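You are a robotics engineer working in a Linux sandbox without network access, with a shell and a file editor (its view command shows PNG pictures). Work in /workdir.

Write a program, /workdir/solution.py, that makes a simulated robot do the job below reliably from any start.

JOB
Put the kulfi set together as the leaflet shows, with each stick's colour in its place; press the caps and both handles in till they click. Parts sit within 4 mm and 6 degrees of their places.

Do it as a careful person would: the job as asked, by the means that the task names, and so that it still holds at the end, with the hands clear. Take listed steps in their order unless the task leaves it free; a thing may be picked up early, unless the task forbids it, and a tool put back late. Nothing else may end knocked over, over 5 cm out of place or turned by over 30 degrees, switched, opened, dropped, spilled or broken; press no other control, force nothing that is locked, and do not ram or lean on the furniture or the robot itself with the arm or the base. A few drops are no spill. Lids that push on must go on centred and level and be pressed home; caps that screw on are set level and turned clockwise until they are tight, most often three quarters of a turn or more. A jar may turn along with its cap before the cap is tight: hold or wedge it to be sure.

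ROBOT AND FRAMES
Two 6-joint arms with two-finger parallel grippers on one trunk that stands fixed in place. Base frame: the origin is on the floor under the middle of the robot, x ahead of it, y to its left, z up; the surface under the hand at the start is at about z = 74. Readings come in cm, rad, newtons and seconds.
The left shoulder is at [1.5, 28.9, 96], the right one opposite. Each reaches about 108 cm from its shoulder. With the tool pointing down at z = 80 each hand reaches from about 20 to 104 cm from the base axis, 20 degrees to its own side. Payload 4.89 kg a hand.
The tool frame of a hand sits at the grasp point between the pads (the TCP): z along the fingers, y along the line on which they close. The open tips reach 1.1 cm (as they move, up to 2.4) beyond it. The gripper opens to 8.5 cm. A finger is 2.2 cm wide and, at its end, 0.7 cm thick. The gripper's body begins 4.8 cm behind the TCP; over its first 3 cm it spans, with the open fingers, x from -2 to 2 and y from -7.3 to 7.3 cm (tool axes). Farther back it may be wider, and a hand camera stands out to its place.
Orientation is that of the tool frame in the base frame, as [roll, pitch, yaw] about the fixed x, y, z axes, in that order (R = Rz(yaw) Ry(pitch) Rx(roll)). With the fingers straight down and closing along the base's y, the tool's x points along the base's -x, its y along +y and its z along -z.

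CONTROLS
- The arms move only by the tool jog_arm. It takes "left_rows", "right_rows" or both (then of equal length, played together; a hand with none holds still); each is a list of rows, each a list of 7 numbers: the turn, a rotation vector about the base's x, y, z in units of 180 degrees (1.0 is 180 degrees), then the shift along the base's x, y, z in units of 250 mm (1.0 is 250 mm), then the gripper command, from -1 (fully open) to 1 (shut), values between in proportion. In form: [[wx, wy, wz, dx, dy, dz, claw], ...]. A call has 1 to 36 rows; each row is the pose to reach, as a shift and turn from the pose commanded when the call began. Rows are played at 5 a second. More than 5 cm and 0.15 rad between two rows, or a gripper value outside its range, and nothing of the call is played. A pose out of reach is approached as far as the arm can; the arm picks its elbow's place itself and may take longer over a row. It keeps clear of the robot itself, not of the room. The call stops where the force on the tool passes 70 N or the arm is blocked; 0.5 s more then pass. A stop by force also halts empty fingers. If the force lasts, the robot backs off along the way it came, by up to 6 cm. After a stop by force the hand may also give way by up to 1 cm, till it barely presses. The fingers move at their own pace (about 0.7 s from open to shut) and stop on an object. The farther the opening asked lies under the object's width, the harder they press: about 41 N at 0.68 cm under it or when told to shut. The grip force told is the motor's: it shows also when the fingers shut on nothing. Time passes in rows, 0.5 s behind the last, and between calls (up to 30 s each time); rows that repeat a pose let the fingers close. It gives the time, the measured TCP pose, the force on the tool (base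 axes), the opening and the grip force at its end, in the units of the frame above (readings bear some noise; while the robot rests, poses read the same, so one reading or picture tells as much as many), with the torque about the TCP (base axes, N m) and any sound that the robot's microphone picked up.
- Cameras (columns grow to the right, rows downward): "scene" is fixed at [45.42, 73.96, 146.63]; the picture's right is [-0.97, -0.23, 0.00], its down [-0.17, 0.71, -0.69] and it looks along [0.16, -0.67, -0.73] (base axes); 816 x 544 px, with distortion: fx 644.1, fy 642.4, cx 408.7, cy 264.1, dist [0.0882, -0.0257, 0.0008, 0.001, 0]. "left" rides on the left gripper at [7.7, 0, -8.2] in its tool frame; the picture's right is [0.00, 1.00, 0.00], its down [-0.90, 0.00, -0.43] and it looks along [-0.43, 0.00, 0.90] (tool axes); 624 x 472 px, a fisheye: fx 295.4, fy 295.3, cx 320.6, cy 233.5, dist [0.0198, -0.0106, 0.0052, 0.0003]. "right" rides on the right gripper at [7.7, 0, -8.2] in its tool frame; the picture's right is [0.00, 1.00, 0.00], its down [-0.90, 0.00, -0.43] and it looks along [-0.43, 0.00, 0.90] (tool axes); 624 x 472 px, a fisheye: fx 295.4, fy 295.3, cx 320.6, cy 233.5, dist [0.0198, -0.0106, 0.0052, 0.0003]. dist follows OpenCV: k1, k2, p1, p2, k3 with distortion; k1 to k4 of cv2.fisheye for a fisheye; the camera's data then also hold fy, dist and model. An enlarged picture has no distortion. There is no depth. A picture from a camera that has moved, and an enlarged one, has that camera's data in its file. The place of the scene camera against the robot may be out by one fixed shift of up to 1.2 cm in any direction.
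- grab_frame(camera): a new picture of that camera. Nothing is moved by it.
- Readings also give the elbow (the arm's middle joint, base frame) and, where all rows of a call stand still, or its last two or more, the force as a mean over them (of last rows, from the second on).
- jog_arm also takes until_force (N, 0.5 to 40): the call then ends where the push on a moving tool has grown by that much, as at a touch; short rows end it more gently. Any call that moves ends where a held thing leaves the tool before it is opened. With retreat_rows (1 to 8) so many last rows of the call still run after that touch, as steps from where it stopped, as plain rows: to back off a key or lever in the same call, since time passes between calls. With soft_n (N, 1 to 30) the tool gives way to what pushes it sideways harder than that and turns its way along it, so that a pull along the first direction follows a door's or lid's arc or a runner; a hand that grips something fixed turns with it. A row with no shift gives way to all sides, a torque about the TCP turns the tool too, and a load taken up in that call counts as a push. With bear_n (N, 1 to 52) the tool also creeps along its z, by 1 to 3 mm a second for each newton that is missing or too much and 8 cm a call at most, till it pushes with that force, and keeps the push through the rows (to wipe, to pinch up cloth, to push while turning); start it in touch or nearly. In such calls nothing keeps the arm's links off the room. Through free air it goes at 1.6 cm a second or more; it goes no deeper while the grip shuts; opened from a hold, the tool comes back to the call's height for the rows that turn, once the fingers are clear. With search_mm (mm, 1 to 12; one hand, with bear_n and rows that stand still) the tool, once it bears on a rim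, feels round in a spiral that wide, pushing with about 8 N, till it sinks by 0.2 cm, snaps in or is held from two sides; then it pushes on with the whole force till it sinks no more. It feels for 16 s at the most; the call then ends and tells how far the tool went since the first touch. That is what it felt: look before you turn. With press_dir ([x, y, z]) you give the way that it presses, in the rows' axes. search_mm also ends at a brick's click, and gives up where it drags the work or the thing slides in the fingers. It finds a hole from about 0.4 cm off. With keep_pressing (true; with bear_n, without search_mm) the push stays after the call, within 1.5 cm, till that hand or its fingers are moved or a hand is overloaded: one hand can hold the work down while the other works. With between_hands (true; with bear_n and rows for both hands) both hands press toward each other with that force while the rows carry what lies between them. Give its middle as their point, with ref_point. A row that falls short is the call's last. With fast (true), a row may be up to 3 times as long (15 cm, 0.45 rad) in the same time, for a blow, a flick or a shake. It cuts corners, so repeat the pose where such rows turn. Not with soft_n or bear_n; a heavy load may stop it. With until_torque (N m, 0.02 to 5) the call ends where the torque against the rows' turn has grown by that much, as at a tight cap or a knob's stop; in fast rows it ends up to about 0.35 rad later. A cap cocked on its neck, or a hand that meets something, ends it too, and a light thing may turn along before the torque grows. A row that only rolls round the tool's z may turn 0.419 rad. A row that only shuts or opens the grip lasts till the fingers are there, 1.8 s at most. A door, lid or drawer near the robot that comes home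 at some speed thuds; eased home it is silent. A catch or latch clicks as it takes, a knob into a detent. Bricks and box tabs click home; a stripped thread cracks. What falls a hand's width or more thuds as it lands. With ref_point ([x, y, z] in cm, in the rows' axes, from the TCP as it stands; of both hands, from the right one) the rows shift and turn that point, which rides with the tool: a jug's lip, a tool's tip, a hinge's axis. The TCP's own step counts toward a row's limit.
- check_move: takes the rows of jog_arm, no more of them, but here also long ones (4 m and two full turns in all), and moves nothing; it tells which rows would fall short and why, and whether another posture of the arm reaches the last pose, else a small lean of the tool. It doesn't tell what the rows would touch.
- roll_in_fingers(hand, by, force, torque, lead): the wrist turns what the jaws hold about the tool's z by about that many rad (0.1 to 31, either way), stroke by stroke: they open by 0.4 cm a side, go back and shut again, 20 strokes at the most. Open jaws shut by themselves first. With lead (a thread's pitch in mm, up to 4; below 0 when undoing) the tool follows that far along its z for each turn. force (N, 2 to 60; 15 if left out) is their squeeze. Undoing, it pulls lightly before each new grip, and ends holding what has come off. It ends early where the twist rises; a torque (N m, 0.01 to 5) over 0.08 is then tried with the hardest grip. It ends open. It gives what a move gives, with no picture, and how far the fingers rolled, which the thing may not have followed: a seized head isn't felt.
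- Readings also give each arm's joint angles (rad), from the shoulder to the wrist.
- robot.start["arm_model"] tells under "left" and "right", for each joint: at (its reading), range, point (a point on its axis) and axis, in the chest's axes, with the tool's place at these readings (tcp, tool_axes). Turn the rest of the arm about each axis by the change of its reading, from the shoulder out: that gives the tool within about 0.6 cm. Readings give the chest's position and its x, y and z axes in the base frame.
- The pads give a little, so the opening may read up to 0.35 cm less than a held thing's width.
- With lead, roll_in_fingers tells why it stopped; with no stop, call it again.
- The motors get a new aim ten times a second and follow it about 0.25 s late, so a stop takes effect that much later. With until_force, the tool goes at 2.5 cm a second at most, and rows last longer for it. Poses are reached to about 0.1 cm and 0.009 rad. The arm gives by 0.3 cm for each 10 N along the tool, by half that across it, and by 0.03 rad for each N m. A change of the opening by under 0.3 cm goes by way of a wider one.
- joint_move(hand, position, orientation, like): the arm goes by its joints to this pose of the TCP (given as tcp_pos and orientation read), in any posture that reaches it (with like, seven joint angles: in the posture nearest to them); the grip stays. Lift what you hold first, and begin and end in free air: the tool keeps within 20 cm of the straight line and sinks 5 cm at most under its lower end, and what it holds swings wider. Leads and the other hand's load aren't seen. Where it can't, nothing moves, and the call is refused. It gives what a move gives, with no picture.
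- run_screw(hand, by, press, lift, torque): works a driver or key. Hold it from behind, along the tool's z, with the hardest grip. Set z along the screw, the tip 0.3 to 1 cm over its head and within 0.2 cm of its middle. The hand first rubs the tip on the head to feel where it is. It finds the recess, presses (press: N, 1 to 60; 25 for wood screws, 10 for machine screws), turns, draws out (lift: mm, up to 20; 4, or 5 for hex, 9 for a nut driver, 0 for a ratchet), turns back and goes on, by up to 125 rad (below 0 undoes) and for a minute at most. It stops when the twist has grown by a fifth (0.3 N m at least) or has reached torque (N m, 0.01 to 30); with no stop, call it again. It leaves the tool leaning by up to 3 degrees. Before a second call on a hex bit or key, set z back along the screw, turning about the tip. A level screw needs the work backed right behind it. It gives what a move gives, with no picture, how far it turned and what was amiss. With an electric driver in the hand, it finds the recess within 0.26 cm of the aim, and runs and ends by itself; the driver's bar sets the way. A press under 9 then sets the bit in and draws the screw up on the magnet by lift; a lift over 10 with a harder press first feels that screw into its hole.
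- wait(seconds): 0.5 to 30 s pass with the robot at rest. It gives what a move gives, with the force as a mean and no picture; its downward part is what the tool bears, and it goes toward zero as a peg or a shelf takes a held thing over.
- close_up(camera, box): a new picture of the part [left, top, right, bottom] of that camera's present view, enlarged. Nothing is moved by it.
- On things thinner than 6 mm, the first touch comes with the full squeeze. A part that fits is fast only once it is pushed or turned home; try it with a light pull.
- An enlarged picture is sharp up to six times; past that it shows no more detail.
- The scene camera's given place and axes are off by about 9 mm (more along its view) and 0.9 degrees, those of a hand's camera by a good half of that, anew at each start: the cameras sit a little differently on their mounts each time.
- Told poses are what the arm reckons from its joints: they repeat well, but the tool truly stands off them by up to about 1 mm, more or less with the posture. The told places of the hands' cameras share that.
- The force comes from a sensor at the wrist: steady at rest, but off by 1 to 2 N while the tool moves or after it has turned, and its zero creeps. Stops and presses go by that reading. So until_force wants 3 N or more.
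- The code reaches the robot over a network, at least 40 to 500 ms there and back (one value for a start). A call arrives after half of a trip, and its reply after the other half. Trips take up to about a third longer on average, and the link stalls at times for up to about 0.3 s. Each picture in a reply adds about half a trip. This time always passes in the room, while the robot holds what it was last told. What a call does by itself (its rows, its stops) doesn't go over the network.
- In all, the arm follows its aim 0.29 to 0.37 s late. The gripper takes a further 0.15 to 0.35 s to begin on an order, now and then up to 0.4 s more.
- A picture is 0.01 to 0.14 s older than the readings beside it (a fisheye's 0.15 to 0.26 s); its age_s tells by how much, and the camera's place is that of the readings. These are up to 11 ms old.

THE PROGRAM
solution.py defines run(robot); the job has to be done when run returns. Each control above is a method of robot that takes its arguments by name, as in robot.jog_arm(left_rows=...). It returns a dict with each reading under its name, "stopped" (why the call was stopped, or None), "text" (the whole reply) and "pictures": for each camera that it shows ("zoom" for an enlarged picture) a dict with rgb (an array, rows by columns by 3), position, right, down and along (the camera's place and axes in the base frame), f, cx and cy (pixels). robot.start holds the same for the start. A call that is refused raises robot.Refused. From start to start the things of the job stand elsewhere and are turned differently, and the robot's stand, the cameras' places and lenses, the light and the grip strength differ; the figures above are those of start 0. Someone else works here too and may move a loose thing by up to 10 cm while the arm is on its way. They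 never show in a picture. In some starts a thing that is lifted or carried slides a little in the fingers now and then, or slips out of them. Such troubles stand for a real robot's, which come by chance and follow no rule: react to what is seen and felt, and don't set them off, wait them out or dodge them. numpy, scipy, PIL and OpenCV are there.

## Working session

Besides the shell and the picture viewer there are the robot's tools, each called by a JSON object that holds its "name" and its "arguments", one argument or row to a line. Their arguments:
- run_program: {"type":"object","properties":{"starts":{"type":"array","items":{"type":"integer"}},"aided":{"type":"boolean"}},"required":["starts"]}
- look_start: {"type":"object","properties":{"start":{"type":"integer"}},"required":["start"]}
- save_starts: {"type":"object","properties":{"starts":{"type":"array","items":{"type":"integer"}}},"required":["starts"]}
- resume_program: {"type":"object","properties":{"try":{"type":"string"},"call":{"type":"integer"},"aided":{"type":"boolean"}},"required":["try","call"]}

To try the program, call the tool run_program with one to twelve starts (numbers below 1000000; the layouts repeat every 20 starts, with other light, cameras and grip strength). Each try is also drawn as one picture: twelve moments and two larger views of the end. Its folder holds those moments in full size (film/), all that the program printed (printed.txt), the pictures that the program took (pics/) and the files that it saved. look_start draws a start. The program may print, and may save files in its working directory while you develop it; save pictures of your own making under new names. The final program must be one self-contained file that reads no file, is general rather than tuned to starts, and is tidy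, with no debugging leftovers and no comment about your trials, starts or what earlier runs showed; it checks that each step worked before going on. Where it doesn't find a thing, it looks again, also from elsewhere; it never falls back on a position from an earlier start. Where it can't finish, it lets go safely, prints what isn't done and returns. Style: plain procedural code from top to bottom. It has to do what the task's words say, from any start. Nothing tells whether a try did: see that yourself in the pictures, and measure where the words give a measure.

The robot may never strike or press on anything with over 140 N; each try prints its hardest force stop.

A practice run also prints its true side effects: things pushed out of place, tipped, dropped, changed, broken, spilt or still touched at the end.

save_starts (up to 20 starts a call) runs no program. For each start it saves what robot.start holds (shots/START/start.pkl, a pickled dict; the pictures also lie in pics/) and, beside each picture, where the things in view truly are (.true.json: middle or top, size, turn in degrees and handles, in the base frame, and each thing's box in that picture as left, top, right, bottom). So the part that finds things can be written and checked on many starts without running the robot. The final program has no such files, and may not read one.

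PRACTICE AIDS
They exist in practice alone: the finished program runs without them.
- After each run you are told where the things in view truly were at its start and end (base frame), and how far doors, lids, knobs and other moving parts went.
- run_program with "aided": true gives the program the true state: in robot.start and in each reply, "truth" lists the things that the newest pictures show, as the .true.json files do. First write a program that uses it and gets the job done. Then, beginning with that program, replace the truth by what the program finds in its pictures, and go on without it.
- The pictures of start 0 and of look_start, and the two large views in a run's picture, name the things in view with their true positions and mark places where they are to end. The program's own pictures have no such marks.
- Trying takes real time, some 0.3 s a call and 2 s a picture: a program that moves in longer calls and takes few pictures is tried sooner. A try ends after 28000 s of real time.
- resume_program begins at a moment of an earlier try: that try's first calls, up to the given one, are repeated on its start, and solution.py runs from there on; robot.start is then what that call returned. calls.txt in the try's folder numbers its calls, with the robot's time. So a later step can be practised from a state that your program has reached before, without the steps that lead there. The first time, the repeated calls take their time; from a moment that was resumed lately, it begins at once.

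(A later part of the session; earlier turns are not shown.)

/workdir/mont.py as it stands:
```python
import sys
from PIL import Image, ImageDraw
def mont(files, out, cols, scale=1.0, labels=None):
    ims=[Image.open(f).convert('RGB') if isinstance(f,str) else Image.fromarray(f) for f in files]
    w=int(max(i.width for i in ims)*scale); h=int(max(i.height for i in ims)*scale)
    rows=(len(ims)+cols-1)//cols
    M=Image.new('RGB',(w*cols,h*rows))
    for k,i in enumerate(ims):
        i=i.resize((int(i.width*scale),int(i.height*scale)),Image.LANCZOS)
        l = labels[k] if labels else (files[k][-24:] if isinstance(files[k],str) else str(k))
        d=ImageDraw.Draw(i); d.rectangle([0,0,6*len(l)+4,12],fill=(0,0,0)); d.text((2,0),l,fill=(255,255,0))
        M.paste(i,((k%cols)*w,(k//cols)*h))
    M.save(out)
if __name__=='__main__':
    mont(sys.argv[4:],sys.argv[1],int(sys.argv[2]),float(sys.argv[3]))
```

View /workdir/v/m1.png

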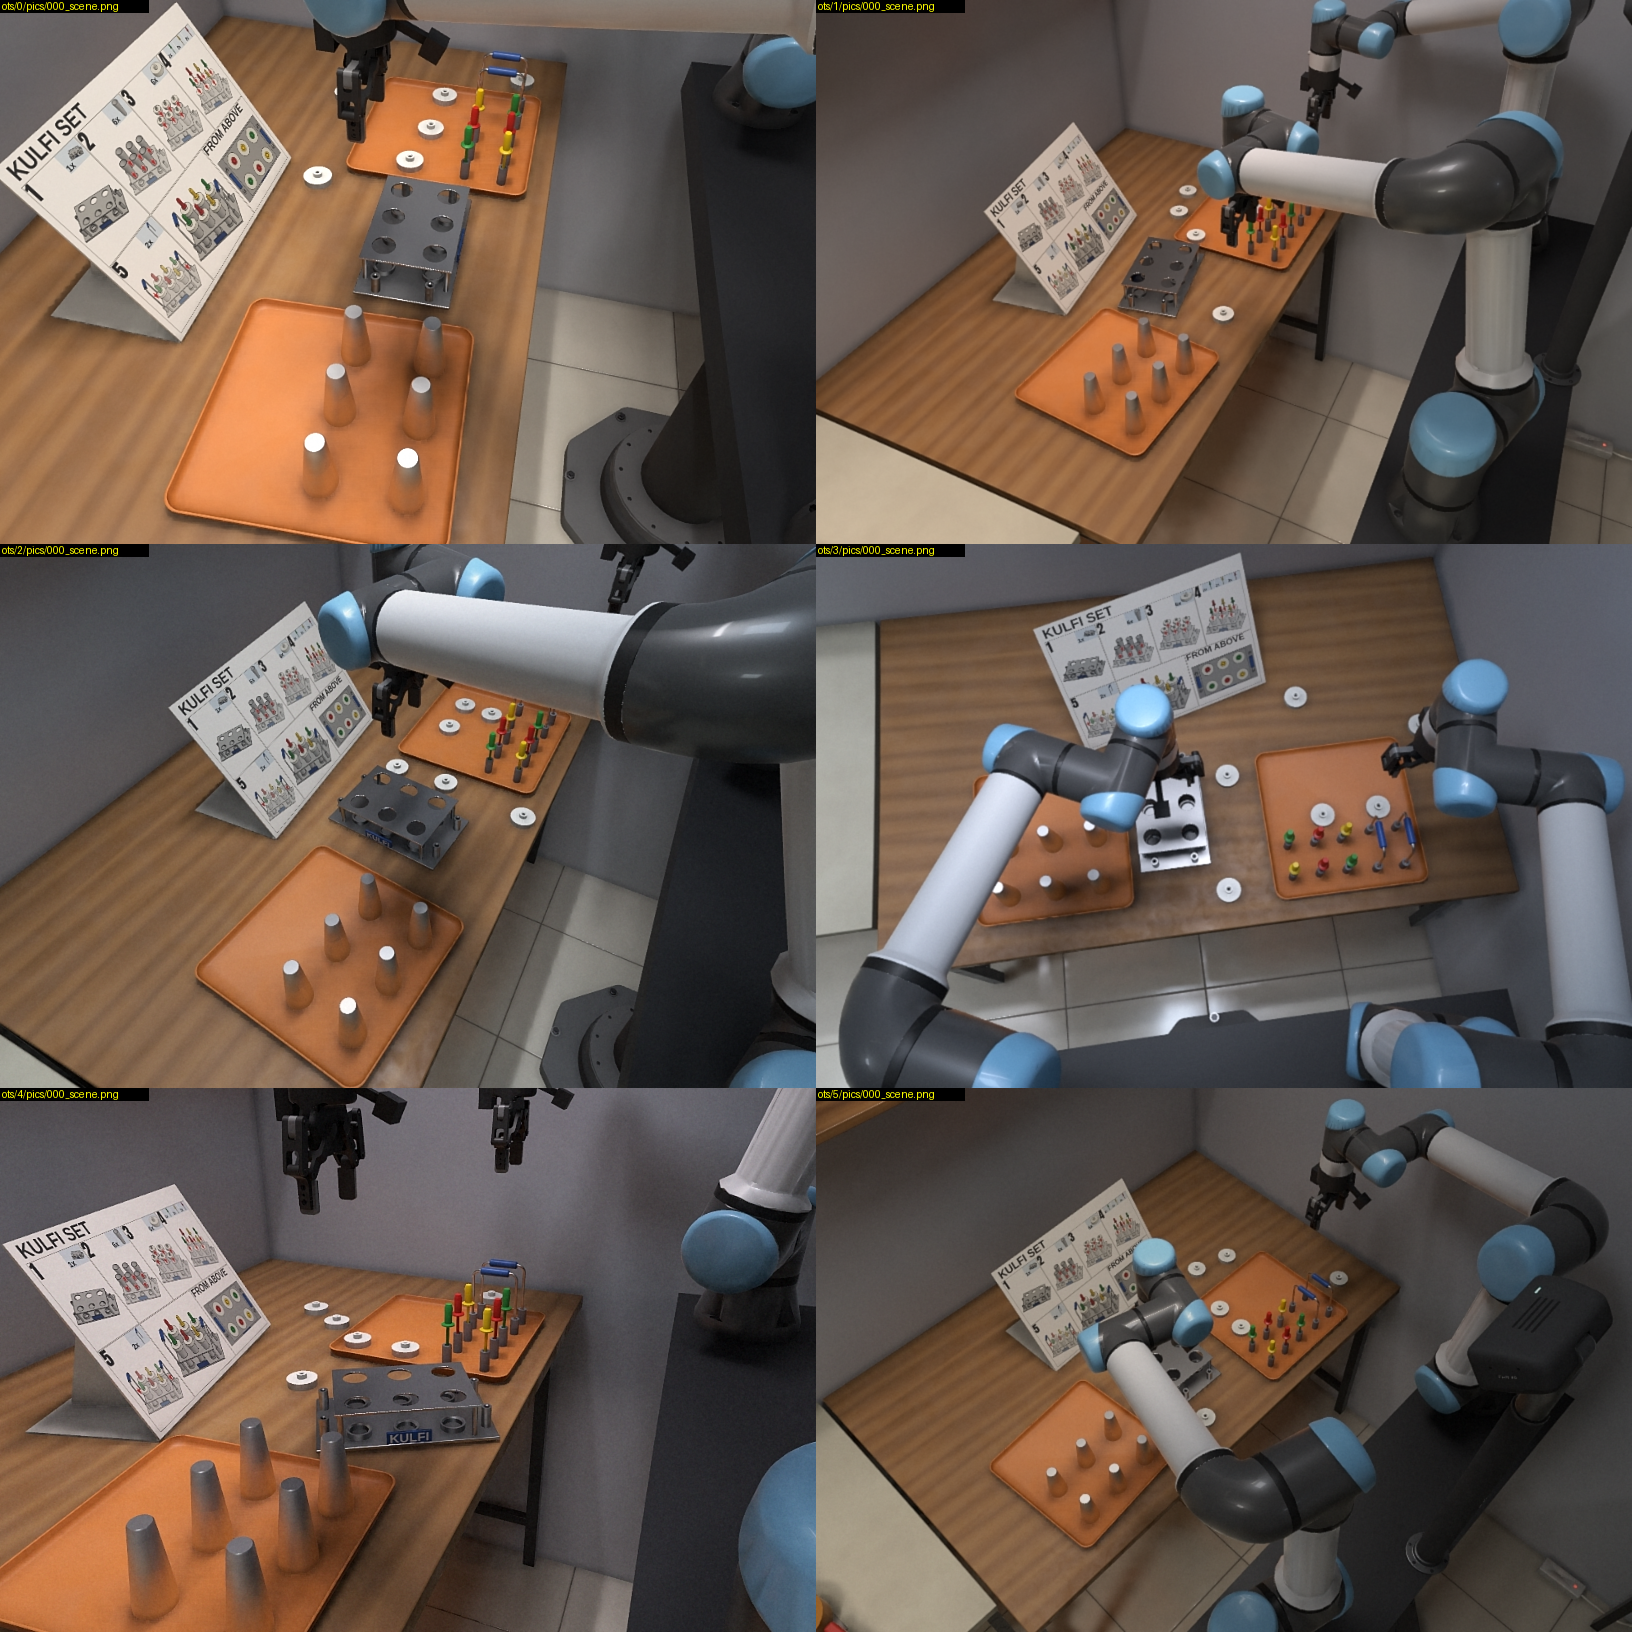

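View /workdir/v/m2.png

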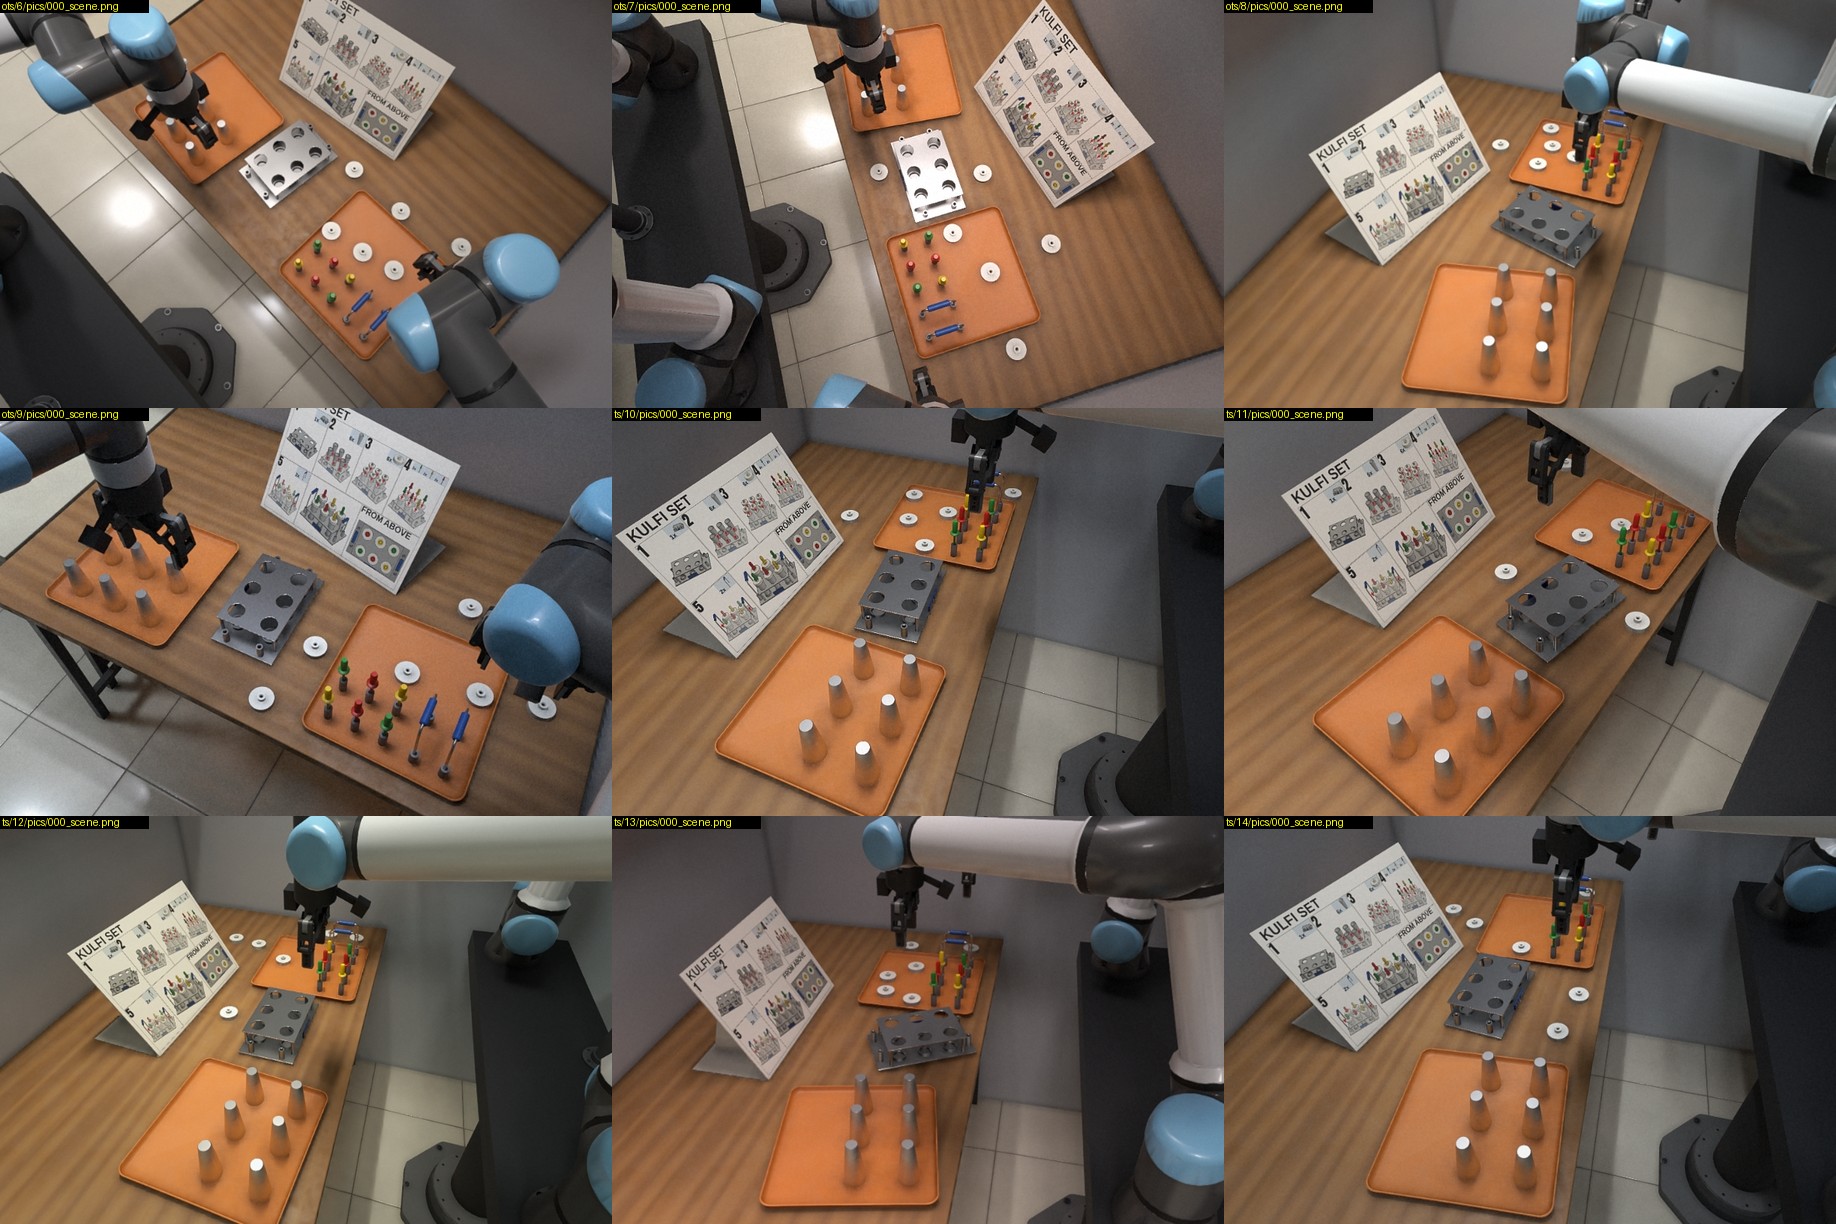

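View /workdir/v/m3.png

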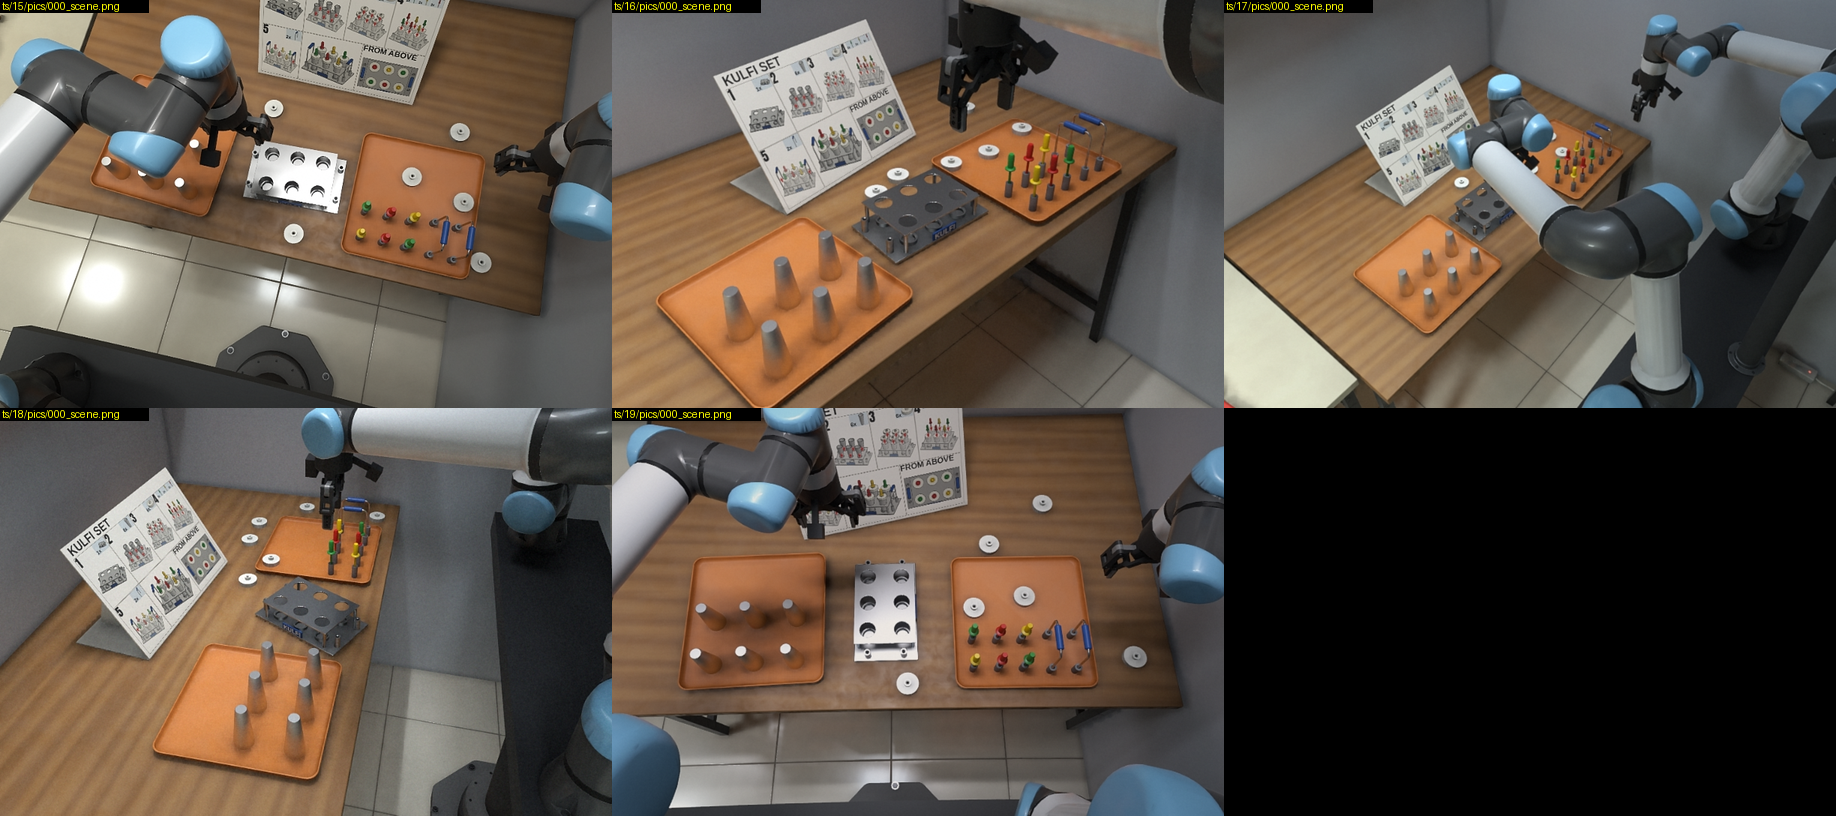

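```bash
cd /workdir; cat > solution.py <<'E'
import numpy as np, pickle
from PIL import Image
def run(robot):
    print([a for a in dir(robot) if not a.startswith('_')])
    print(robot.start.get('truth'))
    def sv(n,r):
        for c,p in r['pictures'].items():
            Image.fromarray(p['rgb']).save(f'{n}_{c}.png')
            print(n,c,{a:(b.shape if a=='rgb' else b) for a,b in p.items()})
    r=robot.close_up(camera='scene',box=[0,0,300,345]); sv('leaf',r); print(r['text'])
    r=robot.close_up(camera='scene',box=[180,110,300,230]); sv('leaf2',r)
    r=robot.close_up(camera='scene',box=[440,40,560,200]); sv('sticks',r)
    r=robot.close_up(camera='scene',box=[340,170,490,320]); sv('stand',r)
    r=robot.close_up(camera='left',box=[160,290,480,470]); sv('leafl',r)
    r=robot.close_up(camera='right',box=[280,150,420,300]); sv('handles',r)
    r=robot.jog_arm(left_rows=[[0,0,0,-0.1*k,0.05*k,0.05*k,-1] for k in range(1,5)]); print(r['text']); print(r.keys(), r['pictures'].keys())
    r=robot.grab_frame(camera='left'); print(r['text']); sv('l',r)
E
```

```text
(no output)
```

{"name": "run_program", "arguments": {
  "starts": [0],
  "aided": true
}}

```text
start 0: the program ran to its end; ended at 8 s after 8 calls; force stops 0; side effects: none; picture: runs/002_start0/film.png
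truly, at the start (base frame, cm): kulfi stand middle [59.1, 2.9, 76.8], turned -88.0 degrees; kulfi mould middle [51.2, 42.9, 79.0], turned -87.0 degrees; kulfi stick middle [54.6, -21.1, 79.7], turned -90.0 degrees; kulfi mould middle [51.8, 33.9, 79.0], turned -87.0 degrees; kulfi stick middle [48.1, -15.4, 79.7], turned -90.0 degrees; kulfi mould middle [52.3, 24.9, 79.0], turned -87.0 degrees; kulfi stick middle [48.2, -26.5, 79.7], turned -90.0 degrees; kulfi mould middle [61.2, 43.5, 79.0], turned -87.0 degrees; kulfi stick middle [54.7, -15.4, 79.7], turned -90.0 degrees; kulfi mould middle [61.8, 34.5, 79.0], turned -87.0 degrees; kulfi stick middle [48.2, -21.0, 79.7], turned -90.0 degrees; kulfi mould middle [62.3, 25.5, 79.0], turned -87.0 degrees; kulfi stick middle [54.6, -26.6, 79.7], turned -90.0 degrees; mould cap middle [82.1, -35.1, 75.0], turned -26.0 degrees; mould cap middle [63.1, -27.0, 75.4], turned -90.0 degrees; mould cap middle [62.7, -38.6, 75.4], turned 14.0 degrees
truly, at the end (base frame, cm): kulfi stand middle [59.1, 2.9, 76.8], turned -88.0 degrees; kulfi mould middle [51.2, 42.9, 79.0], turned -87.0 degrees; kulfi stick middle [54.6, -21.1, 79.7], turned -90.0 degrees; kulfi mould middle [51.8, 33.9, 79.0], turned -87.0 degrees; kulfi stick middle [48.1, -15.4, 79.7], turned -90.0 degrees; kulfi mould middle [52.3, 24.9, 79.0], turned -87.0 degrees; kulfi stick middle [48.2, -26.5, 79.7], turned -90.0 degrees; kulfi mould middle [61.2, 43.5, 79.0], turned -87.0 degrees; kulfi stick middle [54.7, -15.4, 79.7], turned -90.0 degrees; kulfi mould middle [61.8, 34.5, 79.0], turned -87.0 degrees; kulfi stick middle [48.2, -21.0, 79.7], turned -90.0 degrees; kulfi mould middle [62.3, 25.5, 79.0], turned -87.0 degrees; kulfi stick middle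 [54.6, -26.6, 79.7], turned -90.0 degrees; mould cap middle [82.1, -35.1, 75.0], turned -26.0 degrees; mould cap middle [63.1, -27.0, 75.4], turned -90.0 degrees; mould cap middle [62.7, -38.6, 75.4], turned 14.0 degrees
 array([ 0.1572, -0.6698, -0.7257]), 'f': 2199.7, 'cx': 98.3, 'cy': 760.0, 'age_s': 0.127, 'rgb': (542, 816, 3)}
stand zoom {'position': array([ 45.42,  73.96, 146.63]), 'right': array([-0.9735, -0.2285,  0.    ]), 'down': array([-0.1659,  0.7065, -0.688 ]), 'along': array([ 0.1572, -0.6698, -0.7257]), 'f': 2323.7, 'cx': 385.3, 'cy': 339.7, 'age_s': 0.117, 'rgb': (542, 816, 3)}
leafl zoom {'position': array([ 57.45,   7.45, 108.99]), 'right': array([-8.0e-04,  1.0e+00, -1.7e-03]), 'down': array([0.903 , 0.0014, 0.4296]), 'along': array([ 0.4296, -0.0011, -0.903 ]), 'f': 394.9, 'cx': 313.3, 'cy': 42.7, 'age_s': 0.189, 'rgb': (624, 624, 3)}
handles zoom {'position': array([ 39.42, -37.43, 111.94]), 'right': array([6.e-04, 1.e+00, 0.e+00]), 'down': array([ 9.032e-01, -6.000e-04,  4.294e-01]), 'along': array([ 4.294e-01, -3.000e-04, -9.032e-01]), 'f': 1158.1, 'cx': 186.6, 'cy': 348.6, 'age_s': 0.213, 'rgb': (624, 624, 3)}
time_s: 7.3
left_tcp_pos: [55.21, 12.52, 105.74]
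left_orientation: [-3.139, 0.002, -3.141]
left_ft_force: [-0.2, -0.2, -0.1]
left_torque: [0.03, -0.02, -0.01]
left_opening: 8.53
left_grasp_force: 0.0
left_joint angles: [0.304, 0.173, 0.0, 1.602, 1.778, 1.569, 0.304]
left_elbow: [12.8, 39.21, 137.91]
right_tcp_pos: [47.26, -37.34, 103.82]
right_orientation: [3.14, 0.0, 3.14]
right_ft_force: [0.1, 0.2, 0.1]
right_torque: [-0.04, -0.01, 0.0]
right_opening: 8.53
right_grasp_force: 0.0
right_joint angles: [-0.216, -0.208, 0.0, 2.025, 1.817, 1.569, -0.216]
right_elbow: [-2.39, -39.4, 137.6]
left joints allow a turn about the tool's z of: [3.316, -2.618]
chest position: [0.03, 0.0, 95.99]
chest axes: [[1.0, 0.0001, -0.0002], [-0.0001, 1.0, 0.0], [0.0002, 0.0, 1.0]]
dict_keys(['stopped', 'text', 'time_s', 'left_tcp_pos', 'left_orientation', 'left_ft_force', 'left_torque', 'left_opening', 'left_grasp_force', 'left_joint angles', 'left_elbow', 'right_tcp_pos', 'right_orientation', 'right_ft_force', 'right_torque', 'right_opening', 'right_grasp_force', 'right_joint angles', 'right_elbow', "left joints allow a turn about the tool's z of", 'chest position', 'chest axes', 'truth', 'pictures']) dict_keys([])
taken
l left {'position': array([ 47.41,  12.48, 114.  ]), 'right': array([-7.0e-04,  1.0e+00, -1.7e-03]), 'down': array([0.9029, 0.0015, 0.4299]), 'along': array([ 0.4299, -0.0013, -0.9029]), 'f': 295.4, 'cx': 320.6, 'cy': 233.5, 'fy': 295.3, 'dist': array([ 0.0198, -0.0106,  0.0052,  0.0003]), 'model': 'fisheye', 'age_s': 0.202, 'rgb': (472, 624, 3)}
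```

```bash
cd /workdir; ls -R runs/002_start0; cat runs/002_start0/calls.txt; head -c 1500 runs/002_start0/printed.txt; cd runs/002_start0; python3 ../../mont.py ../../v/a.png 2 1 leaf_zoom.png leaf2_zoom.png sticks_zoom.png stand_zoom.png leafl_zoom.png handles_zoom.png
```

```text
runs/002_start0:
calls.txt
film
film.png
handles_zoom.png
l_left.png
leaf2_zoom.png
leaf_zoom.png
leafl_zoom.png
pics
printed.txt
solution.py
stand_zoom.png
sticks_zoom.png

runs/002_start0/film:
00_0s.png
01_0s.png
02_0s.png
03_7s.png
04_7s.png
05_7s.png
06_7s.png
07_7s.png
08_7s.png
09_8s.png
10_8s.png
11_8s.png

runs/002_start0/pics:
000_left.json
000_left.png
000_right.json
000_right.png
000_scene.json
000_scene.png
001_zoom.json
001_zoom.png
002_zoom.json
002_zoom.png
003_zoom.json
003_zoom.png
004_zoom.json
004_zoom.png
005_zoom.json
005_zoom.png
006_zoom.json
006_zoom.png
009_left.json
009_left.png
1 0.3 s close_up
2 1.2 s close_up
3 2.1 s close_up
4 3.0 s close_up
5 4.0 s close_up
6 4.9 s close_up
7 7.3 s jog_arm
8 7.8 s grab_frame
['Refused', 'start']
[{'name': 'kulfi stand', 'centre': [59.1, 2.9, 76.8], 'size': [24.4, 14.4, 5.6], 'yaw': -88.0, 'tilt': 0, 'foot_top_z': [74.0, 79.6]}, {'name': 'kulfi mould', 'centre': [51.2, 42.9, 79.0], 'size': [4.1, 4.1, 9.2], 'yaw': -87.0, 'tilt': 180, 'foot_top_z': [74.4, 83.6]}, {'name': 'kulfi stick', 'centre': [54.6, -21.1, 79.7], 'size': [2.2, 2.2, 10.6], 'yaw': -90.0, 'tilt': 1, 'foot_top_z': [74.4, 85.0]}, {'name': 'kulfi mould', 'centre': [51.8, 33.9, 79.0], 'size': [4.1, 4.1, 9.2], 'yaw': -87.0, 'tilt': 180, 'foot_top_z': [74.4, 83.6]}, {'name': 'kulfi stick', 'centre': [48.1, -15.4, 79.7], 'size': [2.2, 2.2, 10.6], 'yaw': -90.0, 'tilt': 1, 'foot_top_z': [74.4, 85.0]}, {'name': 'kulfi mould', 'centre': [52.3, 24.9, 79.0], 'size': [4.1,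 4.1, 9.2], 'yaw': -87.0, 'tilt': 180, 'foot_top_z': [74.4, 83.6]}, {'name': 'kulfi stick', 'centre': [48.2, -26.5, 79.7], 'size': [2.2, 2.2, 10.6], 'yaw': -90.0, 'tilt': 1, 'foot_top_z': [74.4, 85.0]}, {'name': 'kulfi mould', 'centre': [61.2, 43.5, 79.0], 'size': [4.1, 4.1, 9.2], 'yaw': -87.0, 'tilt': 180, 'foot_top_z': [74.4, 83.6]}, {'name': 'kulfi stick', 'centre': [54.7, -15.4, 79.7], 'size': [2.2, 2.2, 10.6], 'yaw': -90.0, 'tilt': 1, 'foot_top_z': [74.4, 85.0]}, {'name': 'kulfi mould', 'centre': [61.8, 34.5, 79.0], 'size': [4.1, 4.1, 9.2], 'yaw': -87.0, 'tilt': 180, 'foot_top_z': [74.4, 83.6]}, {'name': 'kulfi stick', 'centre': [48.2, -21.0, 79.7], 'size': [2.2, 2.2, 10.6], 'yaw': -90.0, 'tilt': 1, 'foot_top_z': [74.4, 85
```

View /workdir/v/a.png

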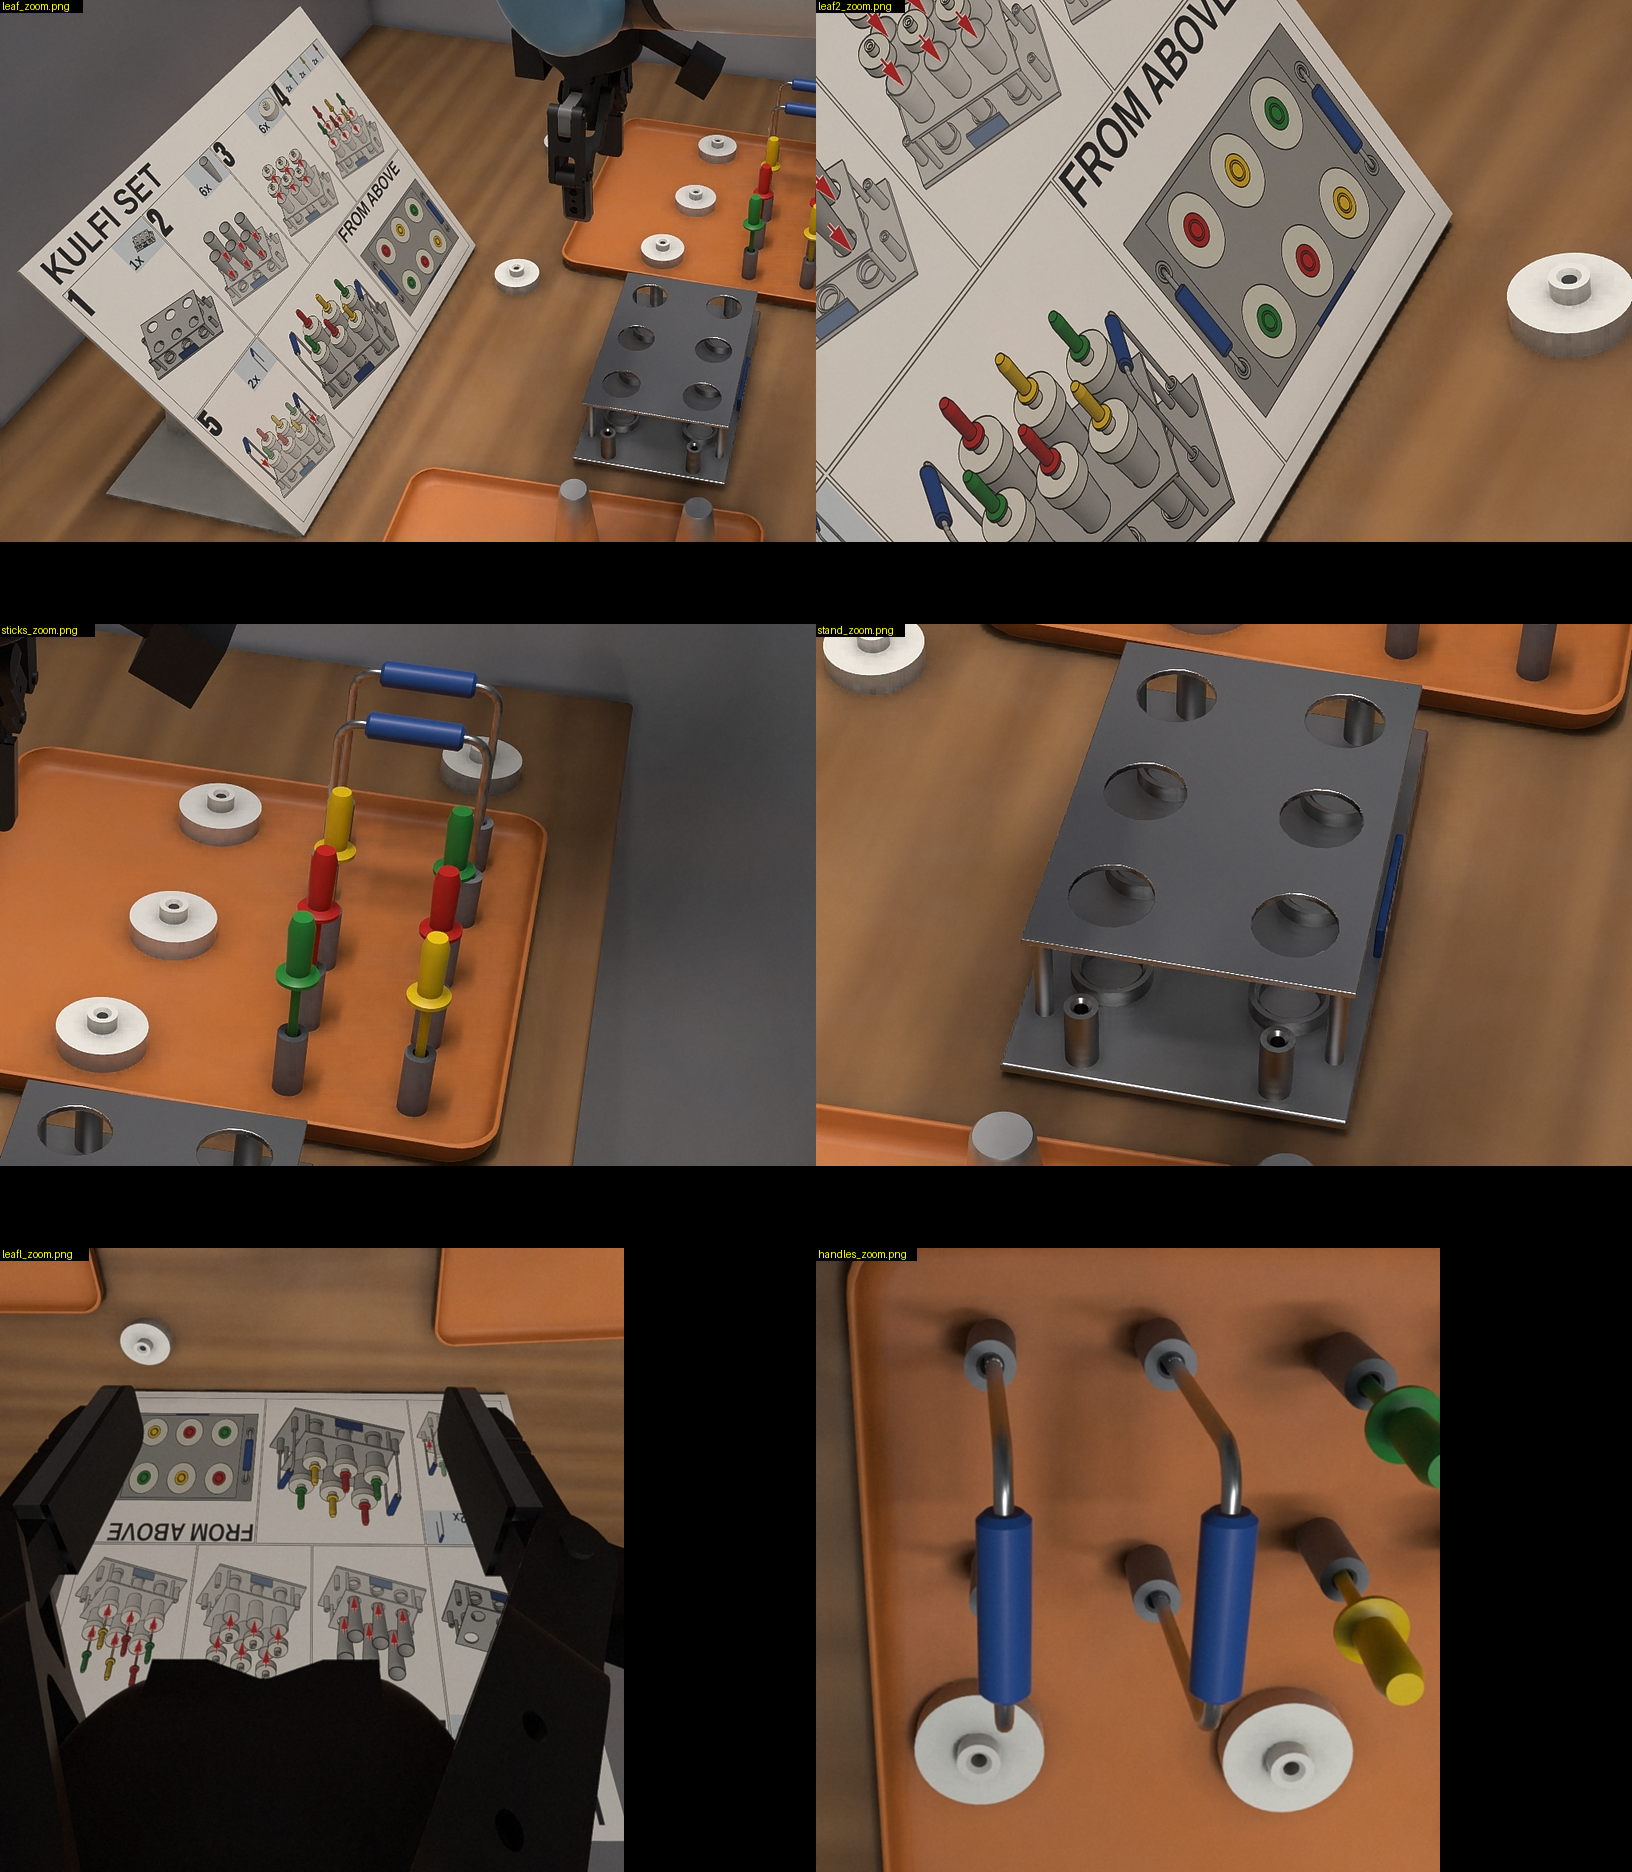

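```bash
cd /workdir; mkdir -p dev; cat > dev/motion0.py <<'E'
import numpy as np, pickle, cv2
from PIL import Image
from scipy.spatial.transform import Rotation as Rot
S = {}
DOWN = np.diag([-1.0, 1.0, -1.0])
def rot(v): return Rot.from_rotvec(v).as_matrix()
def rotvec(R): return Rot.from_matrix(R).as_rotvec()
def down(yaw=0.0, lean=0.0, roll=0.0):
    return rot([0,0,np.radians(yaw)]) @ rot([0,-np.radians(lean),0]) @ rot([np.radians(roll),0,0]) @ DOWN
def begin(robot):
    S['robot']=robot; S['last']=robot.start; S['claw']={h:-1.0 for h in('left','right')}; S['log']=[]
    for h in S['claw']:
        if robot.start[h+'_opening']<8.2: S['claw'][h]=1.0
def pose(h):
    r=S['last']; return np.array(r[h+'_tcp_pos'],float), Rot.from_euler('xyz',r[h+'_orientation']).as_matrix()
def claw_for(w): return float(np.clip(1-2*w/8.5,-1,1))
def jog(**kw):
    r=S['robot'].jog_arm(**kw); S['last']=r
    extra=[l for l in r['text'].split('\n') if not l.startswith(('left_','right_','chest','time_s','left joints','right joints','truth'))]
    if r['stopped'] or extra: print('  [%.1f]'%r['time_s'],'stopped:',r['stopped'],extra)
    return r
def path(h,ways,step,turn):
    p,R=pose(h); out=[]
    for q,Q in ways:
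        q=np.array(q,float); w=rotvec(Q@R.T)
        n=max(1,int(np.ceil(max(np.linalg.norm(q-p)/step,np.linalg.norm(w)/turn))))
        out+=[(p+(q-p)*k/n,rot(w*k/n)@R) for k in range(1,n+1)]
        p,R=q,Q
    return out
def move(step=4.0,turn=0.13,opts={},**ways):
    P={h:path(h,w,step,turn) for h,w in ways.items()}
    n=max(map(len,P.values()))
    for h in P: P[h]+=[P[h][-1]]*(n-len(P[h]))
    base={h:pose(h) for h in P}
    for i in range(0,n,20):
        kw={}
        for h in P:
            p,R=base[h]
            kw[h+'_rows']=[[*map(float,rotvec(Q@R.T)/np.pi),*map(float,(q-p)/25),S['claw'][h]] for q,Q in P[h][i:i+20]]
            base[h]=P[h][min(i+20,n)-1]
        r=jog(**kw,**opts)
        if r['stopped']: break
    return r
def grip(h,w):
    S['claw'][h]=claw_for(w)
    return jog(**{h+'_rows':[[0,0,0,0,0,0,S['claw'][h]]]*2})
def keep(name,r):
    p=list(r['pictures'].values())[0]
    S['log'].append(dict(name=name,pic=p,pose={h:pose(h) for h in('left','right')},truth=r.get('truth'),last={k:v for k,v in S['last'].items() if k not in('pictures','truth','text','arm_model')}))
    Image.fromarray(p['rgb']).save(name+'.png')
    return p
def shot(name,c): return keep(name,S['robot'].grab_frame(camera=c))
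def zoom(name,c,box): return keep(name,S['robot'].close_up(camera=c,box=[int(b) for b in box]))
def dump(): pickle.dump(S['log'],open('log.pkl','wb'))
def project(p,X):
    d=(np.atleast_2d(X)-p['position'])@np.array([p['right'],p['down'],p['along']]).T
    if p.get('model')=='fisheye':
        r=np.hypot(d[:,0],d[:,1]); t=np.arctan2(r,d[:,2]); k=p['dist']
        s=t*(1+k[0]*t**2+k[1]*t**4+k[2]*t**6+k[3]*t**8)/np.maximum(r,1e-9)
        return np.c_[p['f']*d[:,0]*s+p['cx'],p['fy']*d[:,1]*s+p['cy']]
    x,y=d[:,0]/d[:,2],d[:,1]/d[:,2]
    if 'dist' in p:
        k=p['dist']; r2=x*x+y*y; g=1+k[0]*r2+k[1]*r2**2+k[4]*r2**3
        x,y=x*g+2*k[2]*x*y+k[3]*(r2+2*x*x),y*g+k[2]*(r2+2*y*y)+2*k[3]*x*y
    return np.c_[p['f']*x+p['cx'],p.get('fy',p['f'])*y+p['cy']]
def aim(target,dist,R):
    cam=np.array(target,float)-dist*R@np.array([-0.43,0,0.903])
    return cam-R@np.array([7.7,0,-8.2]),R
E
cat dev/motion0.py > solution.py; cat >> solution.py <<'E'
def run(robot):
    begin(robot)
    move(left=[([55,40,108],down())],right=[([50,-25,108],down())])
    def look(n,h,t,d,R,half):
        p,R=aim(t,d,R); move(**{h:[(p,R)]}); robot.wait(seconds=0.5)
        shot(n+'_f',h); zoom(n,h,[320-half,233-half,320+half,233+half])
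        print(n,S['last']['time_s'],np.round(pose(h)[0]-p,2),np.round(rotvec(pose(h)[1]@R.T),3),S['last'][h+'_joint angles'])
    st=[59.1,2.9,78]
    for k,(y,l) in enumerate([(0,-25),(0,0),(0,20),(70,0),(-70,0),(140,-10),(70,-20)]):
        look(f'st{k}','right',st,32,down(y,l),135)
    move(right=[([50,-20,108],down())])
    for k,(y,l) in enumerate([(0,-25),(0,15),(80,10),(-70,0)]):
        look(f'tr{k}','right',[53,-28,80],34,down(y,l),135)
    for k,(y,l) in enumerate([(0,-25),(0,15),(-80,10),(70,0)]):
        look(f'mo{k}','left',[57,34,80],34,down(y,l),135)
    move(left=[([55,40,108],down())],right=[([50,-25,108],down())])
    look('leaf','right',[90,0,88],45,down(10,30),170)
    dump()
E
```

```text
(no output)
```

{"name": "run_program", "arguments": {
  "starts": [0],
  "aided": true
}}

```text
start 0: the program ran to its end; ended at 111 s after 70 calls; force stops 0; side effects: none; picture: runs/003_start0/film.png
truly, at the start (base frame, cm): kulfi stand middle [59.1, 2.9, 76.8], turned -88.0 degrees; kulfi mould middle [51.2, 42.9, 79.0], turned -87.0 degrees; kulfi stick middle [54.6, -21.1, 79.7], turned -90.0 degrees; kulfi mould middle [51.8, 33.9, 79.0], turned -87.0 degrees; kulfi stick middle [48.1, -15.4, 79.7], turned -90.0 degrees; kulfi mould middle [52.3, 24.9, 79.0], turned -87.0 degrees; kulfi stick middle [48.2, -26.5, 79.7], turned -90.0 degrees; kulfi mould middle [61.2, 43.5, 79.0], turned -87.0 degrees; kulfi stick middle [54.7, -15.4, 79.7], turned -90.0 degrees; kulfi mould middle [61.8, 34.5, 79.0], turned -87.0 degrees; kulfi stick middle [48.2, -21.0, 79.7], turned -90.0 degrees; kulfi mould middle [62.3, 25.5, 79.0], turned -87.0 degrees; kulfi stick middle [54.6, -26.6, 79.7], turned -90.0 degrees; mould cap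 middle [82.1, -35.1, 75.0], turned -26.0 degrees; mould cap middle [63.1, -27.0, 75.4], turned -90.0 degrees; mould cap middle [62.7, -38.6, 75.4], turned 14.0 degrees
truly, at the end (base frame, cm): kulfi stand middle [59.1, 2.9, 76.8], turned -88.0 degrees; kulfi mould middle [51.2, 42.9, 79.0], turned -87.0 degrees; kulfi stick middle [54.6, -21.1, 79.7], turned -90.0 degrees; kulfi mould middle [51.8, 33.9, 79.0], turned -87.0 degrees; kulfi stick middle [48.1, -15.4, 79.7], turned -90.0 degrees; kulfi mould middle [52.3, 24.9, 79.0], turned -87.0 degrees; kulfi mould middle [61.2, 43.5, 79.0], turned -87.0 degrees; kulfi stick middle [54.7, -15.4, 79.7], turned -90.0 degrees; kulfi mould middle [61.8, 34.5, 79.0], turned -87.0 degrees; kulfi stick middle [48.2, -21.0, 79.7], turned -90.0 degrees; kulfi mould middle [62.3, 25.5, 79.0], turned -87.0 degrees; kulfi stick middle [54.6, -26.6, 79.7], turned -90.0 degrees; mould cap middle [82.1, -35.1, 75.0], turned -26.0 degrees; mould cap middle [63.1, -27.0, 75.4], turned -90.0 degrees; mould cap middle [62.7, -38.6, 75.4], turned 14.0 degrees; mould cap middle [64.7, -16.5, 75.4], turned -34.0 degrees
st0 5.2 [-0.01  0.05  0.  ] [-0.001 -0.003  0.002] [0.428, 0.81, 0.0, 0.763, 1.175, 1.4, 0.391]
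st1 10.4 [ 0.11 -0.08  0.  ] [-0.001  0.002  0.004] [0.553, 0.398, 0.0, 1.491, 1.888, 1.571, 0.55]
st2 15.2 [-0.01  0.03  0.1 ] [ 0.005  0.004 -0.002] [0.703, 0.264, 0.0, 1.888, 2.423, 1.789, 0.675]
st3 21.4 [-0.1   0.01 -0.06] [ 0.002 -0.007 -0.   ] [0.447, 0.379, 0.0, 1.524, 1.906, 1.573, -0.777]
st4 29.6 [ 0.06 -0.01  0.  ] [-0.002 -0.001 -0.002] [0.593, 0.559, 0.0, 1.248, 1.806, 1.573, 1.817]
  [35.9] stopped: None ['right hand out of reach, approached as far as the arm can: row 11 (row 11: joint 6 at its end (1 is at the shoulder); short by 0.0 cm and 0.087 rad)']
  [37.1] stopped: None ['right hand out of reach, approached as far as the arm can: row 1 (row 1: joint 6 at its end (1 is at the shoulder); short by 0.3 cm and 0.122 rad)']
st5 37.1 [-1.74  3.34 -0.35] [-0.074  0.092  1.322] [0.553, 0.489, 0.0, 1.375, 1.96, 1.634, 3.06]
  [41.4] stopped: None ['right hand out of reach, approached as far as the arm can: row 1 (row 1: joint 6 at its end (1 is at the shoulder); short by 0.1 cm and 0.122 rad)']
st6 41.4 [-0.37  0.42 -0.43] [0.138 0.32  2.521] [0.548, 0.485, 0.0, 1.381, 1.965, 1.625, 3.056]
tr0 51.5 [ 0.    0.05 -0.03] [-0.001 -0.     0.004] [0.012, 0.311, 0.0, 1.44, 1.314, 1.569, 0.007]
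tr1 57.0 [ 0.04 -0.02 -0.02] [-0.002  0.002  0.001] [0.023, -0.429, 0.0, 2.363, 2.192, 1.578, 0.019]
tr2 63.4 [-0.03  0.02  0.02] [-0.    -0.006 -0.001] [-0.321, -0.112, 0.0, 2.026, 1.894, 1.398, -1.719]
tr3 72.9 [ 0.04  0.01 -0.07] [ 0.    -0.001 -0.003] [0.155, -0.002, 0.0, 1.88, 1.878, 1.573, 1.379]
mo0 78.2 [-0.04 -0.02 -0.02] [ 0.003 -0.003 -0.001] [-0.084, 0.377, 0.0, 1.349, 1.295, 1.609, -0.075]
mo1 83.8 [ 0.1   0.08 -0.  ] [-0.008 -0.    -0.003] [-0.18, -0.375, 0.0, 2.332, 2.213, 1.517, -0.173]
mo2 90.2 [-0.02 -0.09  0.05] [ 0.002 -0.003 -0.002] [-0.414, 0.0, 0.0, 1.916, 1.878, 1.401, -1.815]
mo3 99.6 [0.03 0.08 0.04] [0.003 0.003 0.007] [0.023, 0.038, 0.0, 1.836, 1.871, 1.574, 1.251]
leaf 108.3 [-0.02  0.03 -0.01] [-0.001  0.007 -0.003] [0.421, 0.243, 0.0, 1.606, 2.353, 1.693, 0.218]
```

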